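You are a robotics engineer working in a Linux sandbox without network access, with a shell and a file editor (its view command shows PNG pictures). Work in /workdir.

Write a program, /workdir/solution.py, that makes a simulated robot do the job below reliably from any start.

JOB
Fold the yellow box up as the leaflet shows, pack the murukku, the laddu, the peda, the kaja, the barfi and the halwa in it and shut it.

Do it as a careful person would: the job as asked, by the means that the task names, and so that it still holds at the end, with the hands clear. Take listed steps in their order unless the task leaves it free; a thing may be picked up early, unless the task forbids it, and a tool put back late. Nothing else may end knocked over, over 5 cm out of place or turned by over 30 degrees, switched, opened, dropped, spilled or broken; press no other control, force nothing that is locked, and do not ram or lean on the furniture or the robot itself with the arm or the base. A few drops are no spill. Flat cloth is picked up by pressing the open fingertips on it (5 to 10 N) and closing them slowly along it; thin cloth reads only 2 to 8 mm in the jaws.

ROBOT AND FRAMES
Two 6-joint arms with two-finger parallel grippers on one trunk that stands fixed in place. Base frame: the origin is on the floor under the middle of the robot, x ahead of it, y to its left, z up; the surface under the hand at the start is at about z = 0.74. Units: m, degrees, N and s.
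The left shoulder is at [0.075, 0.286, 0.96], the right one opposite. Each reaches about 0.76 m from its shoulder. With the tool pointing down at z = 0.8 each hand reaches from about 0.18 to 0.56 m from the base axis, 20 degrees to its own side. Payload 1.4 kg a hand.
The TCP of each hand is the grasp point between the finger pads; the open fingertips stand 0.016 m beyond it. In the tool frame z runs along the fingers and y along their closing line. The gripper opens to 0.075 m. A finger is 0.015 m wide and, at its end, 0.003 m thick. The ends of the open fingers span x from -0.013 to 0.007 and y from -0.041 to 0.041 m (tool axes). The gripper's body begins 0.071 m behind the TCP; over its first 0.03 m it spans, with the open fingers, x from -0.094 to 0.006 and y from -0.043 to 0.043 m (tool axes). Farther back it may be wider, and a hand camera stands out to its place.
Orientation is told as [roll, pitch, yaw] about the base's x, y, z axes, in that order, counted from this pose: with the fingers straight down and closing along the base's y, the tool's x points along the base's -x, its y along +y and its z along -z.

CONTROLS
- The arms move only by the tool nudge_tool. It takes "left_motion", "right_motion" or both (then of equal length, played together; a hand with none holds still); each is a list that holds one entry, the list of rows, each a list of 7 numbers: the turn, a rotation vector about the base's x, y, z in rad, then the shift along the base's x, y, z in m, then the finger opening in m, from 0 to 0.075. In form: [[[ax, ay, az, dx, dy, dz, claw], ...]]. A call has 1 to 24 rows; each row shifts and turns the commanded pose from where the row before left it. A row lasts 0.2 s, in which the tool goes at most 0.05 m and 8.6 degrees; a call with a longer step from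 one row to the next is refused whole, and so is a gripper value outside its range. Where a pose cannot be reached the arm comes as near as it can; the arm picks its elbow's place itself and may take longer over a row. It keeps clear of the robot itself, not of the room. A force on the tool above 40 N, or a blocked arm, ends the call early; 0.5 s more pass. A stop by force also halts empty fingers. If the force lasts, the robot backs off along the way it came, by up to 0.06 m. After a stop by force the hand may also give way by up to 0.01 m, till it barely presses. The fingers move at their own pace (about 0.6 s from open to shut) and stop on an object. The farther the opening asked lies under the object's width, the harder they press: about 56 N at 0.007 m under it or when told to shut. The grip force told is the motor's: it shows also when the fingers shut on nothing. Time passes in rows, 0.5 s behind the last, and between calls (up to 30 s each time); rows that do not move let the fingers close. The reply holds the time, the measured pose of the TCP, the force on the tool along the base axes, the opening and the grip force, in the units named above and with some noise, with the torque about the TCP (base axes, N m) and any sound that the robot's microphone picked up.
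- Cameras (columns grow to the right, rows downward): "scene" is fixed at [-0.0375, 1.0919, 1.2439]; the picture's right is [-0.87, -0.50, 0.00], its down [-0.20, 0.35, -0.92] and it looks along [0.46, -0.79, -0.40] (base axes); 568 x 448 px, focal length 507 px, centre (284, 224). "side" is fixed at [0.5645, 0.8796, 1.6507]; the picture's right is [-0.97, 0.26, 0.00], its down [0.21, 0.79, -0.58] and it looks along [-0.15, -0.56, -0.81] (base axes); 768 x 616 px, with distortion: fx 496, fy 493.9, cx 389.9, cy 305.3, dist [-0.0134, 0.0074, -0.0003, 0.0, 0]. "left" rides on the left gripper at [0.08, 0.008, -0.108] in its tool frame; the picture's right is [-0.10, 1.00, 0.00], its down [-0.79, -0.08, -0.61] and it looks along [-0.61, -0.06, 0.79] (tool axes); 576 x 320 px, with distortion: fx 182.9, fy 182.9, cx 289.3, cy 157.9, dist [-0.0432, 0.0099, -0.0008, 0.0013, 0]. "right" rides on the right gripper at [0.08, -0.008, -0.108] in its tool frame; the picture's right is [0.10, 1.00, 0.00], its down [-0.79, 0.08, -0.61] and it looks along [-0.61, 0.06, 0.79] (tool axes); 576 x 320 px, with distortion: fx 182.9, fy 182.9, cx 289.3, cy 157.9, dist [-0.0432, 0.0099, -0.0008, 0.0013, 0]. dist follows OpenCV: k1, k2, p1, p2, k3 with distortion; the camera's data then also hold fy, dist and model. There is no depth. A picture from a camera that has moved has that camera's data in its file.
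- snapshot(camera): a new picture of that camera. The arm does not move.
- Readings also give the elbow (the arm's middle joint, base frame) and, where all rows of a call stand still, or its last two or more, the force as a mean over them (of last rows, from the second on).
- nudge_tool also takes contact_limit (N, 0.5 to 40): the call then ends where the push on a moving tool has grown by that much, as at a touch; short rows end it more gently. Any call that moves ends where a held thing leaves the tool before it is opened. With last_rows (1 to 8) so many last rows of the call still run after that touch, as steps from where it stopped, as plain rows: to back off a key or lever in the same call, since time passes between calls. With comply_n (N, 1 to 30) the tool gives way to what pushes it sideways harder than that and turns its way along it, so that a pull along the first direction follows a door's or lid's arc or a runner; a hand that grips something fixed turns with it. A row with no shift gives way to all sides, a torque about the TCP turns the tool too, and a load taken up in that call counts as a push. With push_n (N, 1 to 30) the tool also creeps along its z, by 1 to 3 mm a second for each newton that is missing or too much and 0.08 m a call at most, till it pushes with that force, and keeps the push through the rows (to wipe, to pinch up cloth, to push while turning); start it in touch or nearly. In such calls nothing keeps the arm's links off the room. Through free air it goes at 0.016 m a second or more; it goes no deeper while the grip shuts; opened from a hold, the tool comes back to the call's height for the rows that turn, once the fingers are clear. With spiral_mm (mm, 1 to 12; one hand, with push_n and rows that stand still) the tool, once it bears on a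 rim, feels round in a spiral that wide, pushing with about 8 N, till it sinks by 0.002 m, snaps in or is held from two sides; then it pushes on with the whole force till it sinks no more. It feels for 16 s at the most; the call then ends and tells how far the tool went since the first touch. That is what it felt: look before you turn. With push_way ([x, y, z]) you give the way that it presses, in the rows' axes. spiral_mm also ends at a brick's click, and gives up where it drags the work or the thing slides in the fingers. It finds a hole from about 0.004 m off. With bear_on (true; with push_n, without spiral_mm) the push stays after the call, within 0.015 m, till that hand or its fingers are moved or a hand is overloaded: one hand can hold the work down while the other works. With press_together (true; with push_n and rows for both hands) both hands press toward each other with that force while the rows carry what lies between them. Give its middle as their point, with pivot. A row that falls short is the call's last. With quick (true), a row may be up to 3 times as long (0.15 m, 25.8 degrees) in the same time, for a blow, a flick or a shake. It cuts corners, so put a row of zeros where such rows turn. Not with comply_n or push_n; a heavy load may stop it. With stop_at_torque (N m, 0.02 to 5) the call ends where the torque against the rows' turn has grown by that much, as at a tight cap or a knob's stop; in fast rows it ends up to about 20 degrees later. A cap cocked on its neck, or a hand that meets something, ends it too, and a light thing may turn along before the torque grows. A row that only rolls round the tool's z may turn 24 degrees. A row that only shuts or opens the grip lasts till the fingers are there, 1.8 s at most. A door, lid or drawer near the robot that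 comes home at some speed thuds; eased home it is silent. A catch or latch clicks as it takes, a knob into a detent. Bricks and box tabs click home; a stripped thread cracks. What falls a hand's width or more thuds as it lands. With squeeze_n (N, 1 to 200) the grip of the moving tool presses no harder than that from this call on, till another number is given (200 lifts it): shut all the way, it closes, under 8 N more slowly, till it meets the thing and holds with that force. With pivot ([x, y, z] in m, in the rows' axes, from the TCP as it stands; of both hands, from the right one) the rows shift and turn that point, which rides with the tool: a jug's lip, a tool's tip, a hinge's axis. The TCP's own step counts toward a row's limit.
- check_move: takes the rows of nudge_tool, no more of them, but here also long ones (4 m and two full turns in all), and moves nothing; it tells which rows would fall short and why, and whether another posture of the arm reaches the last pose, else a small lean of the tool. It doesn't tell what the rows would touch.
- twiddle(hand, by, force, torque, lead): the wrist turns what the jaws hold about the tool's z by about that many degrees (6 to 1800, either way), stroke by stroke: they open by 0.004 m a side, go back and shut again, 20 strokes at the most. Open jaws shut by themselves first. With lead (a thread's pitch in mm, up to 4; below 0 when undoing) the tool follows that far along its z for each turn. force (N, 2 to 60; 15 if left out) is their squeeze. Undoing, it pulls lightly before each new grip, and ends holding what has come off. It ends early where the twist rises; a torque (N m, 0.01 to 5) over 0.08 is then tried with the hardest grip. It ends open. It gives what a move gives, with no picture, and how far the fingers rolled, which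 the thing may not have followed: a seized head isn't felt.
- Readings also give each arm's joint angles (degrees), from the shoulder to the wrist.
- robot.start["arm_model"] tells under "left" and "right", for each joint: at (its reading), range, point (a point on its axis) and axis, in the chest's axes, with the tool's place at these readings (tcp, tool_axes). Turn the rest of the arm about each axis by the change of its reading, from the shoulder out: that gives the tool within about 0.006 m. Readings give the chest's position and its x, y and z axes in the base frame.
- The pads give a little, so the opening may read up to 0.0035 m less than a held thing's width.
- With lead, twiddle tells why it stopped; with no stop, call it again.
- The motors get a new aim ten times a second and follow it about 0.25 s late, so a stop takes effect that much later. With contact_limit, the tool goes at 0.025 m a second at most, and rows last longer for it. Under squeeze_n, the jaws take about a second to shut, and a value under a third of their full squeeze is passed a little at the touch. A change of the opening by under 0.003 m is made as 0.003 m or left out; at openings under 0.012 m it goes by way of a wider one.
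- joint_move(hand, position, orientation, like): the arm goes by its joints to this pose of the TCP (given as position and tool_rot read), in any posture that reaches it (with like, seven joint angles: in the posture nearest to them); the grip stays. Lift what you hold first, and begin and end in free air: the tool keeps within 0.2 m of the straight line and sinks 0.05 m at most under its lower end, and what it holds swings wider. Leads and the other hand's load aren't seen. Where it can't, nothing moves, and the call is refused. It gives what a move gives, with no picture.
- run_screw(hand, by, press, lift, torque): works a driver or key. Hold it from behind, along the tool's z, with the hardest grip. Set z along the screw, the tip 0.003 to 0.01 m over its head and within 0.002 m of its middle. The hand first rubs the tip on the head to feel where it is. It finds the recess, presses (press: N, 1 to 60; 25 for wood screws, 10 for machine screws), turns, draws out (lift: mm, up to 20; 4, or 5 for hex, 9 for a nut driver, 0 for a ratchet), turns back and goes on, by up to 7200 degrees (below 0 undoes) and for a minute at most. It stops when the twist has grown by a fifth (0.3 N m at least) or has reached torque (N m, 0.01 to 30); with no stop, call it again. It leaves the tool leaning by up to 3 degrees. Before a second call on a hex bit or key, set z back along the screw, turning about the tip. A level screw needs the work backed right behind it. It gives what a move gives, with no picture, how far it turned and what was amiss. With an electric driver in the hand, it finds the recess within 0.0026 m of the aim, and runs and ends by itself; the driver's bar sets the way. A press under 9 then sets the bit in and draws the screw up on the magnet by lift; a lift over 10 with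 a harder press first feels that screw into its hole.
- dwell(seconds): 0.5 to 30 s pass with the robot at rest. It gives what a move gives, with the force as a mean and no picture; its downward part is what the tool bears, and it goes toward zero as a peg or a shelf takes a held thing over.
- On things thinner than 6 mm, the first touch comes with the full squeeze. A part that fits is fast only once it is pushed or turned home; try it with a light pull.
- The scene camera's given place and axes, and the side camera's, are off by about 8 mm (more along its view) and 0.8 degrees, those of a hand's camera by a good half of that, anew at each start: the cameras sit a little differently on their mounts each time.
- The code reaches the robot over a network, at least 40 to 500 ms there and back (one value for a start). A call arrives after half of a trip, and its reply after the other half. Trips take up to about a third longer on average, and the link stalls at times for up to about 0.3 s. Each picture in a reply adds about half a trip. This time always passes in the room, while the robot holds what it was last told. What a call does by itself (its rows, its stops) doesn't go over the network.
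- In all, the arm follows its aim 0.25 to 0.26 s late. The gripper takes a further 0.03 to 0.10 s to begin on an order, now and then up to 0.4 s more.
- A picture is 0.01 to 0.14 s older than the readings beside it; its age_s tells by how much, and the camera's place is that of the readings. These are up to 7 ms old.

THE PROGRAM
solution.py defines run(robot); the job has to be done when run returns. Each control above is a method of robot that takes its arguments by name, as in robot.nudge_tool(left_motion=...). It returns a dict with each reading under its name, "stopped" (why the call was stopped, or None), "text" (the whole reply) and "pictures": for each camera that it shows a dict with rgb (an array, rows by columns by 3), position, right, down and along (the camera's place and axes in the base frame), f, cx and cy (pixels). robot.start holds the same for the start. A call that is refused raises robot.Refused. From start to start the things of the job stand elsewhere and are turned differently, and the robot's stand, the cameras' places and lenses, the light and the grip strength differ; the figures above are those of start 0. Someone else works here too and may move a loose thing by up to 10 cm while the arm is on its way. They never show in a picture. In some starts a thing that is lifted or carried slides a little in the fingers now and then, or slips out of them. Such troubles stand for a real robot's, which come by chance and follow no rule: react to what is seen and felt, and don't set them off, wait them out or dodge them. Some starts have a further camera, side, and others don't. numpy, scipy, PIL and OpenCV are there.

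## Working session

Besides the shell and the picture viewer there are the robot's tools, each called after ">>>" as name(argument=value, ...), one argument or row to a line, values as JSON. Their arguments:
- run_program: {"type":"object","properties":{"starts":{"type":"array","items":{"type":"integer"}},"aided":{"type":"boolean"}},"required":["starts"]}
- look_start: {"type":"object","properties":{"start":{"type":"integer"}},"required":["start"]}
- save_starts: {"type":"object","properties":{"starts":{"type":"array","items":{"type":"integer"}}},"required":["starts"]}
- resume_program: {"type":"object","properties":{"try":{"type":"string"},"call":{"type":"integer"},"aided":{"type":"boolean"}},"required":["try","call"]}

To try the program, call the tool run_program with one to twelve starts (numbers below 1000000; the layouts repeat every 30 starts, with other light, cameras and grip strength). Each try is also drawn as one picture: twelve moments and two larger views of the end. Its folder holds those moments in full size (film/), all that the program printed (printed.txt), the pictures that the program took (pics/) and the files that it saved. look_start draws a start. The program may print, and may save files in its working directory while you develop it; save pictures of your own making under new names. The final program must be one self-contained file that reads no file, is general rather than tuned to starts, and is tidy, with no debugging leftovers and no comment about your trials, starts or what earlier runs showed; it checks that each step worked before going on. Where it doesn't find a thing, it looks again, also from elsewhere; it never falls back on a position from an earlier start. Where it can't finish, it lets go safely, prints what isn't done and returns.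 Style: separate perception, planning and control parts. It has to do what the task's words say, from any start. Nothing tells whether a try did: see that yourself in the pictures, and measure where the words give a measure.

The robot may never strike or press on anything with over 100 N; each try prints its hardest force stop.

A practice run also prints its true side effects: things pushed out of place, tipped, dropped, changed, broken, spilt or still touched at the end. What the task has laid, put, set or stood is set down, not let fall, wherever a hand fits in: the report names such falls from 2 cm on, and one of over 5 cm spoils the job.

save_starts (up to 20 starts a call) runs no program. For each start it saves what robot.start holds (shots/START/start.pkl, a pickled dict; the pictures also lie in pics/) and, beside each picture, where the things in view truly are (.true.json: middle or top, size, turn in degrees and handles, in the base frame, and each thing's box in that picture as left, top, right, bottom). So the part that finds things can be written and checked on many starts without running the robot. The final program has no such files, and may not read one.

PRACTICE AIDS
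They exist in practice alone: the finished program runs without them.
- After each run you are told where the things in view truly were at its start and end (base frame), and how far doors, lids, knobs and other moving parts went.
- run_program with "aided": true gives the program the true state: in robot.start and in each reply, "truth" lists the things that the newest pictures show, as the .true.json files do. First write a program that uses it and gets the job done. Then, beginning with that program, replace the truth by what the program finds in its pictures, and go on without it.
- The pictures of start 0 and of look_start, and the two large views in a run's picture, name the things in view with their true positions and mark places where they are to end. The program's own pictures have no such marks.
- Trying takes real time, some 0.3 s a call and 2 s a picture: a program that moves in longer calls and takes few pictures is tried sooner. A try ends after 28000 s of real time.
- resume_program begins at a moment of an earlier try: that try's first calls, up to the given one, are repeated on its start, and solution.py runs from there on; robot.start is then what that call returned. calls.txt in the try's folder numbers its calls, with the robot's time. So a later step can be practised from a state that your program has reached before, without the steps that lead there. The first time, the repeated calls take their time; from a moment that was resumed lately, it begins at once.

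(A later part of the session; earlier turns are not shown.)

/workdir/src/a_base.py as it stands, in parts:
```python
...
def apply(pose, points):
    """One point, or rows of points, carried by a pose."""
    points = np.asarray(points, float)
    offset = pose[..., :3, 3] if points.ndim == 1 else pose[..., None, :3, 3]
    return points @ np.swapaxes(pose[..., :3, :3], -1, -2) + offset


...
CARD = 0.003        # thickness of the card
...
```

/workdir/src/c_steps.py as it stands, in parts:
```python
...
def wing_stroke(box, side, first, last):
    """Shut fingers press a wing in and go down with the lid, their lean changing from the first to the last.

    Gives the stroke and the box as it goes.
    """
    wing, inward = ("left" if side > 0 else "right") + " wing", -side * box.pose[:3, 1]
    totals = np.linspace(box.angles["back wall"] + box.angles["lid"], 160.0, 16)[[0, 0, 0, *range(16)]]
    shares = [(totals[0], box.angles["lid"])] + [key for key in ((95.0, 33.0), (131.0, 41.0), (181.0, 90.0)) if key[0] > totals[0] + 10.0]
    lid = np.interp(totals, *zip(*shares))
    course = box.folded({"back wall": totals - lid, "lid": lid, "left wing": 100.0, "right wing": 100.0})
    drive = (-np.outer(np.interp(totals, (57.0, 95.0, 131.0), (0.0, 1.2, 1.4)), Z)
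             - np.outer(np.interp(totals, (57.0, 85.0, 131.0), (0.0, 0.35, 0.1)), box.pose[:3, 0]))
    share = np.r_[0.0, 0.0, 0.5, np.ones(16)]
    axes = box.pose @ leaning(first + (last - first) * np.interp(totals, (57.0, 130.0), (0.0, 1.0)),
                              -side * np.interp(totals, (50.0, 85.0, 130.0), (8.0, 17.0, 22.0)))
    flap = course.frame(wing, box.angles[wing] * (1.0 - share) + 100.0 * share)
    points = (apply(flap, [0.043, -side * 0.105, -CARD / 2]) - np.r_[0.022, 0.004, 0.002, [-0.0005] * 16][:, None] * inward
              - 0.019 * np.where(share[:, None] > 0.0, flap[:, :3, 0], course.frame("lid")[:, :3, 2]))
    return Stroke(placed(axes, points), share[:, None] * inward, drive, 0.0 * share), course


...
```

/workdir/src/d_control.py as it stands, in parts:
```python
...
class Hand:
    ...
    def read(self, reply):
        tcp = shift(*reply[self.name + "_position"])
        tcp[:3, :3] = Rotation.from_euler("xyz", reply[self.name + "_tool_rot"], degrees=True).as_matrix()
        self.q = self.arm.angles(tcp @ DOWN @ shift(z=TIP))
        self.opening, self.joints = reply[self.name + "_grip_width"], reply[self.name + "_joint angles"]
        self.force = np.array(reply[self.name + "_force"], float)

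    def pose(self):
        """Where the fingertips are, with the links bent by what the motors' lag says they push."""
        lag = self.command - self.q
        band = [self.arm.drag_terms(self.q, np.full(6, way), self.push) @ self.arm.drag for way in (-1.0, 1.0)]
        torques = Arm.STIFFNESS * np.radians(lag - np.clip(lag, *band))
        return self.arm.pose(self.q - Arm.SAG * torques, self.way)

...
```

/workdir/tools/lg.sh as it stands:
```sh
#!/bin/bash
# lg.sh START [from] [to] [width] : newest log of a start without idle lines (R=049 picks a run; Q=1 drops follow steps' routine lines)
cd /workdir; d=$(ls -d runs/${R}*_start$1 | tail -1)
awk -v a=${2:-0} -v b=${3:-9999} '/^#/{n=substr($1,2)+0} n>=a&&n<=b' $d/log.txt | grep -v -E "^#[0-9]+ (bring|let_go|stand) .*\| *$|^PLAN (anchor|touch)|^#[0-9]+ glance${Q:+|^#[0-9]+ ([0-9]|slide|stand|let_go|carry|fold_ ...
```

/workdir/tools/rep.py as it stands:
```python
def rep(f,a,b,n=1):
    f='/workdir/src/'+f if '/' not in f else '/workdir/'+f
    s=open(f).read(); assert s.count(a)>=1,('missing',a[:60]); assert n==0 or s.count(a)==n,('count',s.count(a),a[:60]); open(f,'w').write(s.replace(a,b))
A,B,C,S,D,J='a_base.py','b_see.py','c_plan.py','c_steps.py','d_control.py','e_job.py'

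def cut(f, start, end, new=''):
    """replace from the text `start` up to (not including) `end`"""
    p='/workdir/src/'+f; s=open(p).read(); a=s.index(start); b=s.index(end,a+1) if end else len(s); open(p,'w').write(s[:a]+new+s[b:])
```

```bash
cd /workdir; sed -n 1,17p src/c_steps.py; for s in 3 5 7 13; do echo == $s; grep -A40 "DONE lower the lid" runs/066_start$s/log.txt | grep  "LOOK\|PLAN\|DONE" | head -7 | cut -c1-150; done; R=067 tools/lg.sh 16 475 514 190 | grep -v bring; R=067 tools/lg.sh 10 562 600 190 | grep -v bring;  R=067 tools/lg.sh 14 486 522 190 | grep -v bring
```

```text
# A push on a flap: the poses, the way of the push, the force that goes with it besides, and the openings.
Stroke = collections.namedtuple("Stroke", "poses ways forces grips")

FRONT = ("front wall", "wall top", "inner wall")
HOLD, PIN = 15.0, 18.0      # N with which one hand holds the floor down, and against a hard push
SIDE_KEYS = [0, 0, 0, 0, 14, 35, 60, 90, 115, 140]      # the angles of a side at which the hands' room is checked
# Keys of the front wall's way up and over the ears; see front_stroke.
ROLL = [(85, 8, 7, 1, 1, 0, 0), (90, 14, 13, 1, 1.5, 0, 0), (90, 50, 13, 1, 2, 0, 0.04), (88, 78, 13, 0.5, 0, 2, 0.06),
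        (88, 90, 30, 0.5, 0, 2, 0.048), (89, 90, 57, 0, 0, 2, 0.033)]
BITE = np.r_[0.064, 0.064, 0.026, np.zeros(7), 0.026, 0.026]                # the openings along the path of a bite
# The tuck flap's way in: the angles of lid and flap, mm from the flap's hinge, the share of the lean, N ahead and N down.
TUCK = np.array([(48, 49, 25, 1.0, 0.0, 0.0), (58, 54, 25, 1.0, 0.0, 0.0), (67, 64, 25, 1.0, 0.0, 1.0), (68, 90, 25, 1.0, 2.5, 1.0),
                 (69, 116, 25, 1.0, 4.5, 1.0), (73, 116, 25, 1.0, 4.0, 4.0), (77, 112, 23, 0.95, 3.0, 5.0),
                 (81, 104, 12, 0.35, 1.5, 5.5), (87, 45, 2, 0.0, 0.0, 6.0), (90, 0, 5, -0.1, 0.0, 7.0)])
SLOTS = np.array([(u, v) for u in (-0.028, 0.042) for v in (-0.054, 0.0, 0.054)])   # places for sweets in the box


== 3
#475 DONE lower the lid t=1057 real=1218 cpu=94
PLAN tuck the flap in l7:0.54 r21:0.91 gap 24
PLAN anchor left t: 1094.2 left_position: [0.2498, 0.1669, 0.8782] left_tool_rot: [-0.5, 1.8, -93.4] left_force: [-0.
PLAN anchor right t: 1095.1 left_position: [0.2497, 0.1667, 0.8784] left_tool_rot: [-0.5, 1.7, -93.4] left_force: [-0.
#498 LOOK 412/531 312,150,-5 e -2,0,0 bw=90 l=87(+1) tf=90(-3) lw=89(+1) rw=89(+1)
#498 DONE tuck the flap in t=1104 real=1270 cpu=97
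PLAN press the lid l37:0.96 r53:0.97 gap 40
== 5
#474 DONE lower the lid t=970 real=1158 cpu=103
PLAN tuck the flap in l8:0.72 r48:0.90 gap 26
PLAN anchor left t: 996.6 left_position: [0.2429, 0.1479, 0.8855] left_tool_rot: [25.5, -2.2, -97.0] left_force: [0.6
PLAN anchor right t: 997.4 left_position: [0.2428, 0.1479, 0.8856] left_tool_rot: [25.5, -2.2, -97.0] left_force: [0.3
#495 LOOK 417/501 325,106,-7 e -4,-1,0 bw=90 l=79(+0) tf=90(-6) lw=89(+1) rw=89(+1)
PLAN tuck the flap in l2:0.51 r24:0.90 gap 51
#514 LOOK 355/448 301,117,-5 e -1,1,0 bw=90 l=92(-1) tf=90 lw=89(+1) rw=89(+1)
== 7
#584 DONE lower the lid t=1155 real=1352 cpu=117
PLAN tuck the flap in l7:0.73 r21:0.91 gap 24
PLAN anchor left t: 1186.7 left_position: [0.255, 0.1301, 0.8849] left_tool_rot: [11.2, -1.1, -93.8] left_force: [0.1
PLAN anchor right t: 1187.5 left_position: [0.255, 0.13, 0.885] left_tool_rot: [11.2, -1.1, -93.8] left_force: [0.3, 1
#606 LOOK 409/526 320,135,-3 e -1,-1,1 bw=90 l=83(-0) tf=90(-4) lw=89(+1) rw=89(+1)
PLAN tuck the flap in r15:0.51 l4:0.85 gap 26
#627 LOOK 373/459 295,132,-6 e -1,-1,0 bw=90 l=93(-1) tf=90 lw=89(+1) rw=89(+1)
== 13
#537 DONE lower the lid t=1148 real=1347 cpu=134
PLAN tuck the flap in l8:0.78 r15:0.98 gap 27
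PLAN anchor left t: 1184.1 left_position: [0.2729, 0.0394, 0.8747] left_tool_rot: [1.1, 1.8, -93.0] left_force: [0.6,
PLAN anchor right t: 1184.9 left_position: [0.2728, 0.0394, 0.8748] left_tool_rot: [1.1, 1.8, -93.1] left_force: [-0.9
#562 LOOK 422/536 335,-9,-2 e -2,0,0 bw=90 l=90(-1) tf=90(+1) lw=89(+1) rw=89(+1)
#562 DONE tuck the flap in t=1195 real=1396 cpu=138
PLAN press the lid l47:0.98 r61:0.96 gap 40
#475 LOOK 318/354 335,71,-1 e -1,0,0 bw=90 l=52(+1) tf=63(-1) lw=89(+0) rw=89(+1)
PLAN lower the lid l0:0.91 r9:0.91 gap 117
#480 1 s5.5 l -10,98,99 e -1,2,0 F -2,0,0 r -10,-98,99 e 0,-3,-3 F -2,-2,0
#481 2 s5.5 l -10,94,99 e 0,1,1 F -2,4,1 r -10,-94,99 e 2,-1,-1 F -2,-5,0 | 340,70,-1 lw=91 rw=89
#482 3 s5.5 l -10,89,99 e 0,0,1 F -1,7,0 r -10,-89,99 e 1,-2,-1 F -1,-7,-0 | 340,69,-1 lw=101 l=50 rw=100
#483 3 s5.8 l -10,89,99 e 0,1,1 F -2,9,1 r -10,-89,99 e 1,-2,-1 F -2,-10,0
#484 7 s6.1 l -14,89,90 e -1,0,1 F 1,8,2 r -14,-89,90 e 0,-2,1 F 1,-7,2 | l=55
#485 10 s6.4 l -16,89,84 e -1,0,1 F 0,7,1 r -16,-89,84 e 0,-2,1 F 0,-7,3 | l=58
#486 13 s6.7 l -18,89,77 e -2,0,2 F 0,8,2 r -18,-89,77 e 0,-2,2 F -2,-7,3 | l=62
#487 15 s7.0 l -19,89,73 e -2,0,2 F 0,8,2 r -19,-89,73 e 0,-2,2 F 0,-6,3 | l=65
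#488 18 s7.3 l -20,89,66 e -1,0,0 F 0,6,3 r -20,-89,66 e 0,-2,1 F 1,-7,2 | lw=102 l=69 rw=101
#489 lower_lid l -20,114,116 e -3,-1,-5 F 0,1,-1 r -20,-114,116 e 4,3,0 F 0,0,-1 | lw=89 l=70 rw=88
#493 LOOK 344/360 337,72,0 e 3,0,0 bw=90 l=71(+1) tf=57(-6) lw=89(+0) rw=89(+1)
#493 DONE lower the lid t=994 real=1315 cpu=122
PLAN tuck the flap in l8:0.78 r15:0.98 gap 29
#498 tuck_in r 100,0,30 e 4,-1,1 F 4,2,-1
#499 tuck_in l -60,40,139 e -1,-1,1 F 1,1,1 g36 r 100,0,30 e 4,-1,1 F 4,2,-0
#500 tuck_in l -68,40,109 e -4,0,-3 F 0,0,0 g36 r 100,0,30 e 4,-1,1 F 4,1,-1
#501 tuck_in l -60,40,99 e -3,0,2 F -1,0,2 g36 r 100,0,30 e -3,1,1 F 3,0,0 | 343,69,-2 tf=75
#502 tuck_in l -50,40,94 e -2,1,4 F -6,1,2 g36 r 100,0,30 e -4,1,1 F 5,0,1 | tf=107
#503 tuck_in l -52,40,83 e -3,1,2 F -3,1,5 g36 r 100,0,30 e -4,2,1 F 2,-1,0 | l=73 tf=104
#504 tuck_in l -55,40,74 e -3,0,0 F -2,0,3 g37 r 100,0,30 e -5,2,1 F 1,1,0 | tf=99
#505 tuck_in l -58,40,69 e 1,-2,-1 F -1,1,4 g36 r 100,0,30 e 0,2,1 F -1,1,0 | 344,69,-2 bw=87 rbe=91 tf=91
#506 tuck_in l -62,40,61 e 2,-1,-3 F 0,1,2 g36 r 100,0,30 e 3,2,2 F 0,-1,-1 | bw=88 rbe=90 tf=90
#507 tuck_in l -65,40,53 e 5,-2,3 F -1,1,7 g36 r 100,0,30 e 3,2,3 F -1,0,0 | 343,69,-2 bw=89 tf=89
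#508 tuck_in l -65,40,113 e 1,1,0 F 0,0,-1 g42 r 112,0,90 e 3,1,0 F 0,-1,-1 | 343,69,-1 l=91
#513 LOOK 338/360 337,71,-1 e -1,-1,-1 bw=90 l=90(-1) tf=92(+3) lw=89(+1) rw=89(+1)
#513 DONE tuck the flap in t=1036 real=1361 cpu=126
PLAN press the lid l37:0.96 r51:0.98 gap 40
#562 LOOK 250/263 336,206,-5 e -3,0,1 bw=35 l=17(-0) tf=61 lbe=83(-5)
#562 DONE fold the tuck flap t=1156 real=1427 cpu=98
#566 SWEETS mur 1.5 e 0,-1 lad 0.8 e 2,-3 ped 0.3 e 1,-1 bar 1.0 e 4,-3,-4 kaj 0.9 e 2,0,-6 hal 0.8 e 5,-4,1
PLAN pack murukku 1 [2.  1.5 2.  1.9 1.3 1.8]
#569 SWEETS mur 0.7 e 2,0
#570 pick l 14,-203,7 e -2,2,0 F -1,0,1 g47
#571 pick l 14,-203,87 e -1,2,1 F -1,0,-2 g47
#574 put l -28,0,5 e -1,4,0 F 0,0,1 g47
#575 put l -28,0,86 e 1,4,2 F 0,-1,-2 g59
PLAN pack laddu 1 [1.8 1.9 1.4 1.3 1.8]
#578 SWEETS lad 0.6 e 0,-4
#579 pick l 28,-297,11 e -1,2,0 F 0,1,4 g34
#580 pick l 28,-297,91 e 0,1,2 F 1,-1,-1 g34
#583 put l -28,52,9 e -1,2,1 F 1,0,1 g34
#584 put l -28,52,90 e 2,2,2 F -1,0,-2 g46
PLAN pack peda 2 [1.9 1.4 1.3 1.8]
#586 SWEETS ped 0.4 e 1,0
#587 pick l 98,-188,7 e -2,2,0 F 0,0,2 g38
#588 pick l 98,-188,87 e 0,1,2 F 0,-1,-2 g39
#591 put l 42,0,5 e -1,3,0 F 1,0,1 g39
#592 put l 42,0,86 e 1,3,3 F 0,0,-1 g51
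PLAN pack kaja 1 [1.4 1.3 1.8]
#594 SWEETS kaj 1.0 e 3,-3,0
#595 pick l 116,-282,10 e -1,3,-1 F -1,1,3 g28
#596 pick l 116,-282,90 e 1,1,3 F 0,0,-1 g28
#599 put l 44,-55,8 e -2,2,1 F -1,0,2 g28
#600 put l 44,-55,89 e 3,0,2 F -1,0,-2 g40
PLAN pack barfi 1 [1.3 1.8]
#486 SWEETS lad 1.8 e -5,-5
#486 DONE pack the sweets t=1049 real=1345 cpu=136
PLAN lower the lid l9:0.27 r9:0.26 gap 57
#490 1 s5.5 l 174,122,128 e -2,2,0 F -3,1,0 r 175,-124,127 e -3,-2,2 F -2,-2,-1
#491 2 s5.5 l 168,101,132 e -1,-4,0 F -1,2,-1 r 168,-102,132 e -2,2,2 F -2,-4,-2 | 355,3,-4 bw=38 lw=88 rw=86
#492 3 s5.5 l 167,89,133 e -3,-1,1 F -3,6,0 r 167,-89,133 e -3,1,3 F -2,-6,-0 | 355,3,-3 bw=39 lw=105 rw=102
#493 3 s5.3 l 167,89,133 e -3,-2,1 F -3,6,-0 r 167,-89,133 e -3,1,3 F -3,-5,0 | lw=106 rw=103
#494 7 s5.0 l 105,89,150 e 0,-3,0 F 3,3,0 r 105,-89,150 e 1,1,3 F 2,-3,1 | bw=53 lw=107 l=27 rw=102
#495 10 s4.4 l 57,89,145 e -3,-3,0 F 2,4,1 r 57,-89,145 e 5,0,2 F 3,-3,1 | lw=102 l=34 rw=100
#496 13 s4.1 l 11,89,124 e -3,-3,3 F -1,4,2 r 11,-89,124 e 3,0,3 F 1,-5,2 | 355,3,-5 lw=99 l=37 rw=99
#497 15 s3.7 l -8,89,103 e -6,-1,2 F 1,3,2 r -8,-89,103 e -1,0,2 F 1,-4,2 | 356,2,-5 lw=98 l=43 rw=98
#498 18 s3.5 l -21,89,66 e -6,1,0 F -1,5,2 r -21,-89,66 e 0,-1,3 F 1,-4,4 | 361,1,-6 lw=92 l=58 rw=96
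#499 lower_lid l -21,114,116 e 0,-2,0 F 0,-1,0 r -21,-114,116 e -2,2,1 F 0,1,-2 | 361,2,-6 lw=90 rs=91 rw=90
#503 LOOK 351/383 348,0,-9 e 0,-1,0 bw=90 l=55(-3) tf=68(+7) lw=89(-0) rw=89(-0)
PLAN lower the lid l0:0.91 r9:0.91 gap 108
#508 1 s5.5 l -12,98,93 e -1,2,-3 F -1,1,0 r -12,-98,93 e -2,-3,-2 F -1,-1,0
#509 2 s5.5 l -12,94,93 e -2,2,-2 F -3,4,0 r -12,-94,93 e -1,-2,0 F -2,-5,1 | 358,6,-8 lw=91
#510 3 s5.5 l -12,89,93 e -2,2,-2 F -3,9,2 r -12,-89,93 e -1,-3,0 F -1,-9,2 | lw=100 l=57 rw=100
#511 3 s6.0 l -12,89,93 e -2,2,-2 F -3,9,0 r -12,-89,93 e -1,-3,0 F 0,-10,1
#512 7 s6.6 l -15,89,86 e -4,1,0 F 0,8,3 r -15,-89,86 e -4,-3,2 F 0,-7,2 | 358,5,-8 l=58
#513 10 s7.1 l -17,89,81 e -4,1,0 F -1,8,2 r -17,-89,81 e -4,-3,3 F 0,-7,2 | lw=101 l=61
#514 13 s7.6 l -18,89,75 e -5,1,0 F 0,9,3 r -18,-89,75 e -4,-3,2 F 0,-9,2 | l=64
#515 15 s8.2 l -19,89,71 e -5,1,-1 F 0,9,3 r -19,-89,71 e -5,-3,1 F 1,-9,2 | l=67 rw=101
#516 18 s8.7 l -20,89,66 e -6,1,0 F -1,10,2 r -20,-89,66 e -5,-3,2 F 2,-10,2 | l=70
#517 lower_lid l -20,114,116 e -1,-1,-1 F 0,0,-1 r -20,-114,116 e -3,1,2 F 0,0,-2 | 359,5,-8 lw=90 l=71 rw=89
#521 LOOK 315/351 351,0,-9 e 1,1,0 bw=90 l=71(+1) tf=60(-1) lw=89(-0) rw=89(-0)
#521 DONE lower the lid t=1122 real=1451 cpu=144
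PLAN tuck the flap in l26:0.88 r15:0.98 gap 30
```

```bash
cd /workdir; python3 - <<'E'
exec(open('/workdir/tools/rep.py').read())
rep(S,'''    points = (apply(flap, [0.043, -side * 0.105, -CARD / 2]) - np.r_[0.022, 0.004, 0.002, [-0.0005] * 16][:, None] * inward
              - 0.019''','''    gap = np.interp(totals, (98.0, 124.0), (0.004, -0.0005)) + np.r_[0.018, np.zeros(18)]
    tow = np.interp(totals, (85.0, 150.0), (0.0, 0.014))
    points = (apply(flap, [0.043, -side * 0.105, -CARD / 2]) - np.outer(gap, inward) - np.outer(tow - tow[0], box.pose[:3, 0])
              - 0.019''')
rep(S,'''    Gives the stroke and the box as it goes.
''','''    They tow the box a little, which pulls the back wall upright. Gives the stroke and the box as it goes.
''')
E
R=067 tools/lg.sh 8 247 400 210 | grep -v "bring\|glance"
```

```text
#247 LOOK 301/361 366,34,-1 e 1,0,0 ls=74(-3) lbe=86(+0)
#247 DONE fold the left back ear t=464 real=659 cpu=47
PLAN tip the box l 19 -0.33
PLAN move the box l0:0.99 r0:0.99 gap 59
#253 carry l 76,105,36 e 1,-1,3 F -4,4,1 r 82,-105,36 e -1,-1,1 F -2,-4,0 | 443,26,0 ls=92 rs=92
#254 carry l 76,127,86 e 1,0,-2 F -1,0,-2 r 82,-127,86 e 0,1,0 F -1,0,-1 | 443,27,-1 rs=91
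#258 LOOK 345/378 448,28,-1 e 0,0,1 ls=90(-2) rs=91(+0)
PLAN tip the box l 13 -0.2
#263 tip_over l -100,53,12 e -5,13,-10 F 0,2,6 | 456,-39,-4
#264 tip_over l -83,95,61 e -1,1,-2 F 0,-1,-1 g34
#268 LOOK 321/412 461,-40,-4 e 1,-2,0 fw=-0(-0) ls=90(-1) lfe=90(+4) rs=91(+0) rfe=91(+6)
#268 FAIL the front wall still lies flat, or an ear has come undone
#269 retreat l -89,120,137 e 1,0,2 F -1,1,0 r -62,8,142 e 1,2,1 F 0,0,-1
#270 retreat l -100,143,191 e 0,0,1 F 0,-1,-1
#271 retreat r -60,-15,197 e 0,1,1 F 0,1,-2
#275 LOOK 313/356 460,-39,-4 e 0,0,0 rfe=91(+6)
PLAN tip the box l 1 0.22
#275 FAIL the hands have no room to move the box
#276 retreat l -12,53,129 e 0,1,0 F 2,-1,1 r 19,-61,133 e 0,0,0 F -2,0,-1
#277 retreat l -23,75,183 e 1,1,-1 F 0,0,-2
#278 retreat r 21,-84,189 e 0,1,-5 F -1,0,-1
#282 LOOK 317/362 460,-39,-4 e 0,-1,0 rfe=91(+6)
PLAN tip the box l 3 -0.19
PLAN move the box l3:0.98 r2:0.05 gap 73
#287 carry l -44,159,36 e -8,-2,0 F 1,0,0 r 6,-41,36 e 6,8,5 F -3,-5,0 | 440,22,13 rs=92
#288 carry l -49,180,86 e 1,0,0 F -1,-1,-2 r 11,-63,86 e 0,1,0 F -1,0,-1 | rs=91
#292 LOOK 380/405 445,23,13 e 1,0,0 ls=90(-2) rs=90(-1)
PLAN tip the box l 8 0.12
#298 tip_over l -98,-52,14 e 2,4,-2 F 1,-1,6 g3 | 413,14,12 t48 fw=48 ls=90 rfe=87 rs=90
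#299 tip_over l -85,-52,78 e 2,3,-1 F 0,-1,-1 g35 | 444,17,13 fw=18 lfe=86 rfe=85
#303 LOOK 355/405 450,17,13 e 1,-1,0 fw=18(+0) ls=88(-2) lfe=87(+1) rs=88(-2) rfe=100(+15)
PLAN move the box l4:0.98 r0:0.98 gap 53
#309 carry l 0,105,36 e 1,0,3 F -1,5,-1 r 0,-105,36 e 3,2,4 F -2,-4,0 | 445,17,13 ls=91 rs=91
#310 carry l 0,127,86 e 2,1,1 F -1,-1,-1 r 0,-127,86 e 1,0,0 F -1,1,-1 | 446,17,13
#314 LOOK 381/431 450,17,13 e 0,-1,0 ls=89(-2) rs=91(-0) rfe=99(+13)
PLAN roll the front wall l24:0.43 r572:0.65 gap 20
PLAN move the box l12:0.90 r12:0.89 gap 163
#319 carry l 22,122,36 e 4,-3,4 F -3,3,0 r -23,-76,36 e -6,4,-1 F 3,-2,-1 | 440,39,-3 fw=17 rfe=86
#320 carry l 27,144,86 e 1,2,0 F 0,-1,-1 r -28,-97,86 e 0,1,1 F 0,-1,-1 | 439,39,-2
#324 LOOK 381/420 444,40,-2 e 1,0,0 ls=90(-2) rs=91(-0) rfe=98(+12)
PLAN roll the front wall l24:0.48 r572:0.55 gap 24
#330 hold_down r 35,-25,8 e -1,-1,1 F -1,-1,14
#331 roll_front l -197,54,17 e 0,6,3 F -9,2,1 r 35,-25,8 e -2,-1,0 F 3,1,13 | fw=18
#332 10/219 t2.0 l -191,54,31 e 1,7,0 F -5,0,0 | fw=24 wt=1
#333 20/219 t2.0 l -184,54,45 e 0,7,-1 F -4,1,0 | fw=30 iw=2 rs=90 wt=2
#334 29/219 t2.2 l -176,54,56 e 0,7,0 F -4,1,1 | fw=35 iw=4 wt=4
#335 38/219 t2.2 l -165,54,67 e -1,7,-1 F -3,1,-1 | fw=41 iw=5 rs=89 wt=6
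#336 45/219 t2.4 l -155,54,75 e 1,7,1 F -4,2,1 | fw=48 iw=6 lfe=87 wt=7
#337 54/219 t2.2 l -140,54,84 e -1,7,0 F -5,1,0 | fw=56 iw=7 wt=8
#338 62/219 t2.2 l -126,54,90 e -2,7,0 F -4,2,1 | fw=63 lfe=88
#339 69/219 t2.4 l -113,54,93 e 0,7,1 F -4,2,1 | fw=71
#340 78/219 t2.4 l -97,54,96 e 0,7,1 F -3,2,1 | fw=80 lfe=89
#341 91/219 t2.4 l -82,54,95 e 2,6,1 F -5,2,1 | fw=90 iw=6 lfe=90 wt=7
#342 118/219 t2.3 l -72,54,85 e -4,6,4 F -5,2,4 g20 | iw=13 ls=90 wt=22
#343 136/219 t3.0 l -73,54,75 e 2,4,0 F 0,1,5 g40 | 440,39,-2 iw=14 wt=49
#344 157/219 t3.0 l -76,54,60 e 4,3,-5 F 1,0,4 g56 | fw=88 iw=12 wt=79
#345 188/219 t2.0 l -72,54,38 e 0,3,4 F -1,-1,7 g49 | fw=85 iw=20 lfe=89 rs=90 wt=91
#346 208/219 t2.6 l -73,54,27 e 2,3,2 F 1,0,6 g39 | 439,39,-2 fw=88 iw=34 lfe=90 wt=97
#348 STOP 219/219 t2.8 stopped in row 4 (left hand): the held thing left the tool; the commanded pose is now the measured one | 439,40,-2 iw=44
#348 FAIL stopped in row 4 (left hand): the held thing left the tool; the commanded pose is now the measured one
#349 retreat l -71,57,25 e 0,0,0 F 1,-1,2 g55 r 34,-27,7 e -2,1,-1 F 3,2,1 | iw=35 wt=94
#350 retreat l -72,58,85 e 0,2,-1 F 0,0,-1 g55 | fw=50 iw=22 lfe=87 wt=55
#351 retreat r 34,-66,53 e -6,-1,-6 F 3,1,0 | 439,39,-2 rfe=87
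#357 LOOK 403/439 442,40,-2 e -2,0,0 fw=50(-0) wt=52(-3) iw=28(+6) lbe=83 rfe=98(+10) rbe=80(-7)
PLAN roll the front wall l24:0.44 r475:0.44 gap 26
#363 hold_down r 35,-45,6 e -1,0,0 F 0,1,14
#364 roll_front l -100,54,76 e -1,-2,1 F -3,1,0 r 35,-45,6 e -1,0,0 F 1,1,15
#365 16/106 t2.0 l -84,54,74 e 0,-2,1 F -3,0,1 | fw=57 lfe=88 wt=60
#366 32/106 t2.0 l -71,54,67 e -3,-2,0 F -3,1,1 | fw=62 iw=24 wt=69
#367 47/106 t2.4 l -76,54,58 e -4,-1,-4 F 0,1,3 g51 | fw=69 iw=29 wt=82
#368 71/106 t2.0 l -72,54,41 e -8,-1,10 F -3,-1,11 g51 | iw=38 lfe=89 wt=76
#369 73/106 t3.8 l -72,54,40 e -8,-1,11 F -3,0,15 g51 | fw=70 iw=43 lfe=92 wt=72
#370 74/106 t5.7 l -72,54,40 e 0,-1,6 F -1,0,14 g51 | fw=80 iw=45 lfe=89 ls=92 rs=92 wt=70
#371 90/106 t6.4 l -73,54,30 e 1,0,15 F -1,1,20 g44 | fw=81 iw=54 wt=63
#372 91/106 t8.0 l -73,54,30 e 2,0,14 F -2,0,21 g43 | fw=83 iw=62 wt=57
#373 94/106 t8.0 l -73,54,28 e 4,0,13 F -1,2,22 g41 | fw=85 iw=72 lfe=90 wt=49
#374 98/106 t8.0 l -74,54,26 e 6,0,12 F -1,1,22 g39 | fw=88 iw=81 wt=42
#375 103/106 t8.0 l -75,54,24 e 7,0,11 F -1,2,21 g36 | fw=91 iw=94 lfe=94 wt=34
#377 STOP 106/106 t8.0 stopped in row 4 (left hand): the held thing left the tool; the commanded pose is now the measured one | fw=89 iw=93 lfe=90 wt=76
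#377 FAIL stopped in row 4 (left hand): the held thing left the tool; the commanded pose is now the measured one
#378 retreat l -81,55,3 e 5,-1,0 F 1,-1,0 g55 r 35,-46,5 e 0,-1,-1 F 1,1,2 | fw=87 iw=74 wt=74
#379 retreat l -82,55,63 e 7,-1,-8 F 1,0,-4 g55 | 435,41,-1 t9 bw=9 fw=63 iw=68 lfe=89 ls=91 rbe=87 rs=91 wt=52
#380 retreat r 35,-73,59 e -3,1,-3 F 4,1,-1 | 431,41,-2 t10 rfe=88 rs=90
#386 LOOK wide 44/232
#390 LOOK wide 31/342
#394 LOOK wide 50/348
GAVE UP roll the front wall over the box was not found
#395 retreat l -106,79,140 e -2,0,-1 F 2,0,1 g67 r -72,-106,131 e 1,-1,-1 F 1,1,0 | 399,103,20 fw=50 iw=74 lfe=88 rfe=88 wt=10
#396 retreat l -126,102,192 e 0,-2,1 F 0,-1,-2 g67
#397 retreat r -81,-140,180 e 0,2,-1 F -1,0,-1
```

```bash
cd /workdir; sed -n '/^class Hand/,/^def crease_side/p' src/d_control.py; sed -n '/^def fold_ear/,/^def lift_lid/p' src/d_control.py
```

```text
class Hand:
    """One arm: turns wanted true poses into rows of nudge_tool, making up for the joints' friction."""

    def __init__(self, name, start):
        chest = shift(*start["chest position"])
        chest[:3, :3] = Rotation.from_matrix(np.array(start["chest axes"], float).T).as_matrix()
        self.name, self.side = name, side_of(name)
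        self.arm = Arm(start["arm_model"][name], chest)
        self.way = np.zeros(6)                                     # the way each joint last turned
        self.run = np.zeros(6)                                     # and how far it has come that way
        self.lags = []                                             # drag terms and lags seen in free air
        self.touches = [0.0]                                       # by how much the fingertips stood lower than thought
        self.variety = 0.0                                         # how much chance counts in its plans; grows with failures
        self.read(start)
        self.arm.eye = inverse(self.arm.chain(self.q)[0]) @ told_pose(start["pictures"][name])
        self.grip = float(np.clip(self.opening, 0.0, WIDE))
        self.restart()

    def restart(self):
        """Take the measured pose as the commanded one, as the robot does after a stop."""
        self.adrift = True
        self.aim = self.command = self.q                           # joint angles last wanted and commanded
        self.push = np.zeros(3)                                    # force last wanted
        self.sent = self.arm.chain(self.q)[0] @ shift(z=-TIP)      # pose last commanded
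        self.rows = []

    def read(self, reply):
        tcp = shift(*reply[self.name + "_position"])
        tcp[:3, :3] = Rotation.from_euler("xyz", reply[self.name + "_tool_rot"], degrees=True).as_matrix()
        self.q = self.arm.angles(tcp @ DOWN @ shift(z=TIP))
        self.opening, self.joints = reply[self.name + "_grip_width"], reply[self.name + "_joint angles"]
        self.force = np.array(reply[self.name + "_force"], float)

    def pose(self):
        """Where the fingertips are, with the links bent by what the motors' lag says they push."""
        lag = self.command - self.q
        band = [self.arm.drag_terms(self.q, np.full(6, way), self.push) @ self.arm.drag for way in (-1.0, 1.0)]
        torques = Arm.STIFFNESS * np.radians(lag - np.clip(lag, *band))
        return self.arm.pose(self.q - Arm.SAG * torques, self.way)

    def learn_drag(self):
        """After a move in free air, refit the friction to how far the joints trail."""
        terms = self.arm.drag_terms(self.q, self.way, self.push)
        self.lags += list(np.c_[terms, self.command - self.q - terms @ Arm.DRAG_MEAN][np.abs(self.run) > 2.0])
        if self.lags:
            terms, lags = np.array(self.lags)[:, :-1] * Arm.DRAG_SPREAD, np.clip(np.array(self.lags)[:, -1], -2.0, 2.0)
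            self.arm.drag = Arm.DRAG_MEAN + Arm.DRAG_SPREAD * np.linalg.solve(terms.T @ terms + 0.1 * np.eye(13), terms.T @ lags)

    def learn_height(self, pose):
        """While the fingertips stand on something, at this pose's height, correct the height of the arm but not of its camera."""
        before = np.median(self.touches)
        self.touches += [np.clip(before + self.tip()[2] - pose[2, 3], -0.006, 0.006)] * 2
        self.arm.errors = self.arm.errors - (np.median(self.touches) - before) * np.isin(np.arange(17), (8, 13))
        note('touch', self.name[0], round(self.touches[-1] * 1000, 1), 'tilt', round(np.degrees(np.arccos(-pose[2, 2]))))  # DEV

    def tip(self):
        return self.pose()[:3, 3]

    def holding(self):
        return self.grip == 0.0 and self.opening > 0.002

    def goal(self):
        return self.arm.pose(self.aim)

    def postures(self):
        return Postures(self.arm, self.aim, self.grip, self.push)

    def add_row(self, q, push):
        """Queue the row that takes the joints to q while the fingertips push with that force."""
        push = push * LEAD / max(LEAD, norm((self.arm.pose(q + self.arm.give(q, push)) - self.arm.pose(q))[:3, 3]))
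        self.way = np.clip(self.way + (q - self.aim + 0.2 * self.arm.give(q, push - self.push)) / 0.06, -1.0, 1.0)
        self.run = np.where(self.run * self.way >= np.abs(self.run), self.run, 0.0) + q - self.aim
        self.command = np.clip(q + self.arm.drag_terms(q, self.way, push) @ self.arm.drag + self.arm.give(q, push),
                               self.arm.limits[:, 0] + 1.2, self.arm.limits[:, 1] - 1.2)
        tcp = self.arm.chain(self.command)[0] @ shift(z=-TIP)
        self.rows.append([*np.radians(turn_between(self.sent, tcp)), *(tcp - self.sent)[:3, 3], self.grip])
        self.aim, self.sent, self.push = q, tcp, push

    def to(self, pose=None, grip=None, force=np.zeros(3), step=0.03, rows=1):
        """Queue a straight move to a pose, during which the push changes evenly to the one given."""
        poses = between(self.goal(), self.goal() if pose is None else pose, step)
        path = np.vstack([self.aim, self.aim if pose is None else self.arm.solve(poses)]).clip(*self.arm.limits.T)
        before, opening, count = self.push, self.grip, max(rows, len(poses))
        for part in np.arange(1, count + 1) / count:
            if grip is not None:
                self.grip = float(grip if pose is None else opening * (1.0 - part) + grip * part)
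            q = np.array([np.interp(part, np.linspace(0.0, 1.0, len(path)), angles) for angles in path.T])
            self.add_row(q, before + (force - before) * part)
        return self

    def rise(self, height):
        return self.to(shift(z=height) @ self.goal(), step=0.015)

    def back_off(self):
        return self.to(self.goal() @ shift(z=-0.06), step=0.015)

    def parked(self):
        return shift(0.29, 0.38 * self.side, 0.95) @ leaning(15.0, 0.0, 20.0 * self.side)

    def swing(self, way):
        """Queue a move by the joints through these postures."""
        for q in way:
            count = max(np.abs(q - self.aim).max() / 7.0, norm((self.arm.pose(q) - self.goal())[:3, 3]) / 0.035)
            for step in np.linspace(self.aim, q, int(np.ceil(count - 0.01)) + 1)[1:]:
                self.add_row(step, np.zeros(3))
        return self


class Rig:
    """The robot: both hands and their cameras."""

    def __init__(self, robot):
        self.robot = robot
        self.hands = [Hand(name, robot.start) for name in HANDS]
        self.clicks = 0

    def other(self, hand):
        return self.hands[hand is self.hands[0]]

    def view(self, hand, reply=None):
        picture = (reply or self.robot.snapshot(camera=hand.name))["pictures"][hand.name]
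        return View(picture, hand.arm, hand.way, hand.opening, self.other(hand).postures().true)

    def views(self, reply=None):
        return [self.view(hand, reply) for hand in self.hands]

    def play(self, rest=1, squeeze=FIRM):
        """Run the queued rows of one or both hands together, followed by some rows at rest."""
        moving = [hand for hand in self.hands if hand.rows]
        count = max(len(hand.rows) for hand in moving) + rest
        table = np.array([hand.rows + [[0.0] * 6 + [hand.grip]] * (count - len(hand.rows)) for hand in moving])
        splits = np.ceil(np.maximum(norm(table[..., :3]) / 0.148, norm(table[..., 3:6]) / 0.049).max(0) + 1e-9)
        table[..., :6] /= splits[:, None]
        table = np.repeat(table, splits.astype(int), axis=1)
        for first in range(0, table.shape[1], 24):
            motions = {hand.name + "_motion": [part[first:first + 24].tolist()] for hand, part in zip(moving, table)}
            reply = self.robot.nudge_tool(**motions, squeeze_n=squeeze)
            self.clicks += str(reply.get("heard")).count("click")
            if reply.get("heard"): note('heard', reply["heard"])  # DEV
            for hand in self.hands:
                hand.rows = []
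                hand.read(reply)
            short = "".join(reply[key] for key in reply if "out of reach" in key)
            if reply["stopped"] or short:
                self.recover(dict(zip(moving, table[:, first:])), reply["stopped"], short)
                raise (Slip if "left the tool" in str(reply["stopped"]) else Failure)(reply["stopped"] or short)

    def recover(self, rows, stopped, short):
        """A stop makes the measured poses the commanded ones; a row that falls short leaves the later ones unplayed."""
        settled, last = self.robot.dwell(seconds=1.0), max(map(int, re.findall(r"row (\d+)", short)), default=24)
        for hand in self.hands:
            sent = hand.sent
            hand.read(settled)
            hand.restart()
            if not stopped:
                for row in rows.get(hand, [])[last:][::-1]:
                    sent = placed(turn_by(-np.degrees(row[:3])) @ sent, sent[:3, 3] - row[3:6])
                hand.sent = sent

    def anchor(self, hand):
        """Rows are steps from the commanded pose, so after a stop that pose has to be set anew."""
        orientation = Rotation.from_matrix((hand.sent @ DOWN)[:3, :3]).as_euler("xyz", degrees=True)
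        with contextlib.suppress(self.robot.Refused):
            reply = self.robot.joint_move(hand=hand.name, position=hand.sent[:3, 3].tolist(), orientation=orientation.tolist(), like=hand.joints)
            note('anchor', hand.name, reply['text'][:100].replace('\n', ' '))  # DEV
            hand.read(reply)
            hand.adrift = bool(reply["stopped"])

    def bring(self, goals, blocks, squeeze=FIRM):
        """Take the hands through free air to their poses."""
        for hand in self.hands:
            if hand.adrift:
                self.anchor(hand)
        for ways in plan_moves(self.hands, goals, blocks):
            for hand, way in ways.items():
                hand.swing(way).to(rows=1 if abs(hand.grip - hand.opening) < 0.005 else max(1, 5 - len(hand.rows)))
            self.play(0, squeeze)
            for hand in ways:
                hand.learn_drag()

    def retreat(self):
        """Stop pushing, let go and draw the hands back from the work, and apart if they are in each other's way."""
        for hand in self.hands:
            hand.to(hand.pose(), rows=2)
            if hand.opening > 0.001:
                hand.to(grip=np.clip(hand.opening + 0.02, 0.055, WIDE), rows=4)
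        with contextlib.suppress(Failure):
            self.play()
        waiting = [hand for hand in self.hands if hand.tip()[2] < TABLE_Z + 0.2]
        for apart, hand in itertools.product((0.0, 0.02, 0.04), self.hands):
            if hand in waiting:
                with contextlib.suppress(Failure):
                    hand.to(shift(0.0, apart * hand.side, apart) @ hand.goal() @ shift(z=apart - 0.06), step=0.015)
                    self.play()
                    waiting.remove(hand)


def follow(rig, hand, stroke, push, most, step):
    """Push a flap along a stroke, feeling out the force that it takes. Gives the index that was reached."""
    points = stroke.poses[:, :3, 3]
    along = np.r_[0.0, np.cumsum(norm(np.diff(points, axis=0)))]
    reached = aim = stalls = 0
    for _ in range(int(3 * along[-1] / step) + 6):
        if along[reached] > along[-1] - 0.003 or stalls > 1:
            break
        aim = np.clip(np.searchsorted(along, along[reached] + step), aim, len(points) - 1)
        hand.to(stroke.poses[aim], stroke.grips[aim], stroke.forces[aim] + push * stroke.ways[aim], rows=3)
        rig.tag = f'{aim}/{len(points) - 1} t{push:.1f}'  # DEV
        rig.play()
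        off = norm(points - hand.tip())
        if off.min() > 0.025:
            break
        stalls = stalls + (push >= most) if along[off.argmin()] < along[reached] + 0.002 else 0
        reached = off.argmin()
        push = np.clip(push + 130.0 * (along[aim] - along[reached]), 0.0, most)
    return reached


def bent_to(box, name, hand):
    """The angle of a flap on whose outer face the shut fingers press."""
    corners = apply(inverse(box.frame(name, 0.0)) @ hand.pose(), [(x, y, 0.0) for x in (-0.006, 0.006) for y in (-0.004, 0.004)])
    return (bearing(corners[:, 0], corners[:, 2]) + np.degrees(CARD / 2 / norm(corners[:, ::2]))).max()


def stand(rig, poses):
    """Set shut fingers down on the card or the table."""
    for hand, pose in poses.items():
        hand.to(shift(z=0.012) @ pose, rows=3).to(pose, rows=4).to(force=-7.0 * Z, rows=4)
    rig.play()
    for hand, pose in poses.items():
        hand.learn_height(pose)


def hold_down(rig, helper, pose):
    stand(rig, {helper: pose})
    helper.to(pose, force=-HOLD * Z, rows=3)
    rig.play(0)


def let_go(rig, helper):
    helper.to(force=-5.0 * Z, rows=2).to(rows=2).rise(0.06)
    rig.play()


def slide(rig, box, target, plan):
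    stand(rig, {hand: first for hand, (first, _) in plan.items()})
    for (hand, (first, last)), move in itertools.product(plan.items(), between(box.pose, target, 0.008, 2.0) @ inverse(box.pose)):
        hand.to(move @ first, force=2.6 * unit((last - first)[:3, 3]) - 7.0 * Z)
    for _ in range(4):
        rig.play()
        short = {hand: (last[:3, 3] - hand.tip()) * [1, 1, 0] for hand, (_, last) in plan.items()}
        if max(map(norm, short.values())) < 0.005:
            break
        for hand in plan:
            hand.to(force=hand.push + 150.0 * short[hand], rows=3)
    else:
        rig.play()
    for hand in plan:
        hand.to(force=-7.0 * Z, rows=3).to(rows=2).rise(0.07)
    rig.play()


def carry(rig, box, target, plan):
    """Squeeze the sides upright between both hands and move the box along the table."""
    for hand, (aside, touch, _, _) in plan.items():
        squeeze = 3.5 * unit((touch - aside)[:3, 3])
        hand.to(aside, step=0.015).to(touch, rows=4).to(force=squeeze, rows=3)
        for move in between(box.pose, target, 0.012, 3.0) @ inverse(box.pose):
            hand.to(move @ touch, force=squeeze)
    rig.play()
    for hand, (_, _, touch, aside) in plan.items():
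        hand.to(touch, rows=3).to(aside, rows=3).rise(0.05)
    rig.play()


def crease_side(rig, box, name, hand, stroke, bend):
def fold_ear(rig, box, name, last, plan):
    (worker, path), (helper, (hold,)) = plan.items()
    hold_down(rig, helper, hold)
    worker.to(path[0], step=0.012)
    reached = follow(rig, worker, ear_stroke(box, name, path, ear_angles(box, name, last)), 1.5, 2.5, 0.022)
    for k in np.linspace(reached, max(0, reached - 20), 5).astype(int):
        worker.to(path[k])
    worker.rise(0.065)
    rig.play()
    let_go(rig, helper)


def tip_over(rig, plan):
    (hand, path), = plan.items()
    hand.to(path[0], step=0.012).to(rows=1).to(grip=0.0, rows=5).to(force=-6.0 * Z, rows=2)
    for pose in path[1:]:
        hand.to(pose, force=-6.0 * Z, rows=2)
    rig.play(squeeze=25.0)
    for pose in path[-2::-1]:
        hand.to(pose, force=-4.0 * Z)
    hand.to(rows=3).to(grip=0.034, rows=3).back_off()
    rig.play(squeeze=25.0)


def roll_front(rig, box, plan):
    """Raise the front wall by its free edge, roll that over the ears and pinch it home."""
    (worker, path), (helper, (hold,)) = plan.items()
    depth = min(0.108 * np.sin(np.radians(box.angles["front wall"])), 0.016)
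    poses, _, forces, grips = stroke = front_stroke(box, path[0], front_keys(box), depth)
    aside = shift(*(-0.012 * box.pose[:3, 0])) @ poses[0]
    hold_down(rig, helper, hold)
    worker.to(aside, grips[0], step=0.01).to(rows=1).to(poses[0], force=forces[0] / 2, rows=2).to(force=forces[0], rows=3)
    helper.to(force=forces[0] * [-0.4, -0.4, 0.0] - HOLD * Z, rows=len(worker.rows))
    rig.play()
    if follow(rig, worker, stroke, 2.0, 8.0, 0.015) > len(poses) - 25:
        pinch_home(rig, box, worker)
    else:
        worker.to(rows=2).rise(TABLE_Z + 0.13 - worker.goal()[2, 3])
    helper.to(force=-HOLD * Z, rows=4)
    rig.play()
    let_go(rig, helper)


def pinch_home(rig, box, hand):
    """Squeeze the two walls together and rock them, which lifts the tabs over the floor into their slots."""
    upright = inverse(box.pose) @ hand.goal()

    def at(u, lean):
        return box.pose @ placed(turn(-Y, lean) @ upright, [u, upright[1, 3], 0.011])

    hand.to(at(-0.077, 0.0), 0.03, -4.0 * Z, rows=4).to(force=-4.0 * Z, rows=2).to(at(-0.081, 0.0), 0.0, -2.0 * Z, rows=5)
    rig.play(3, 16.0)
    for ahead, squeeze in ((8.0, 50.0), (12.0, 60.0)):
        for u, lean, force in ((-0.081, ahead, 30.0), (-0.083, 0.0, squeeze), (-0.083, -6.0, squeeze)):
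            hand.to(at(u, lean), rows=5)
            rig.play(2, force)
        if rig.clicks > 1:
            break
    hand.to(at(-0.083, 0.0), rows=2).to(grip=0.016, rows=3).to(grip=0.06, rows=4).rise(0.07)


def lift_lid(rig, box, plan, blocks):
```

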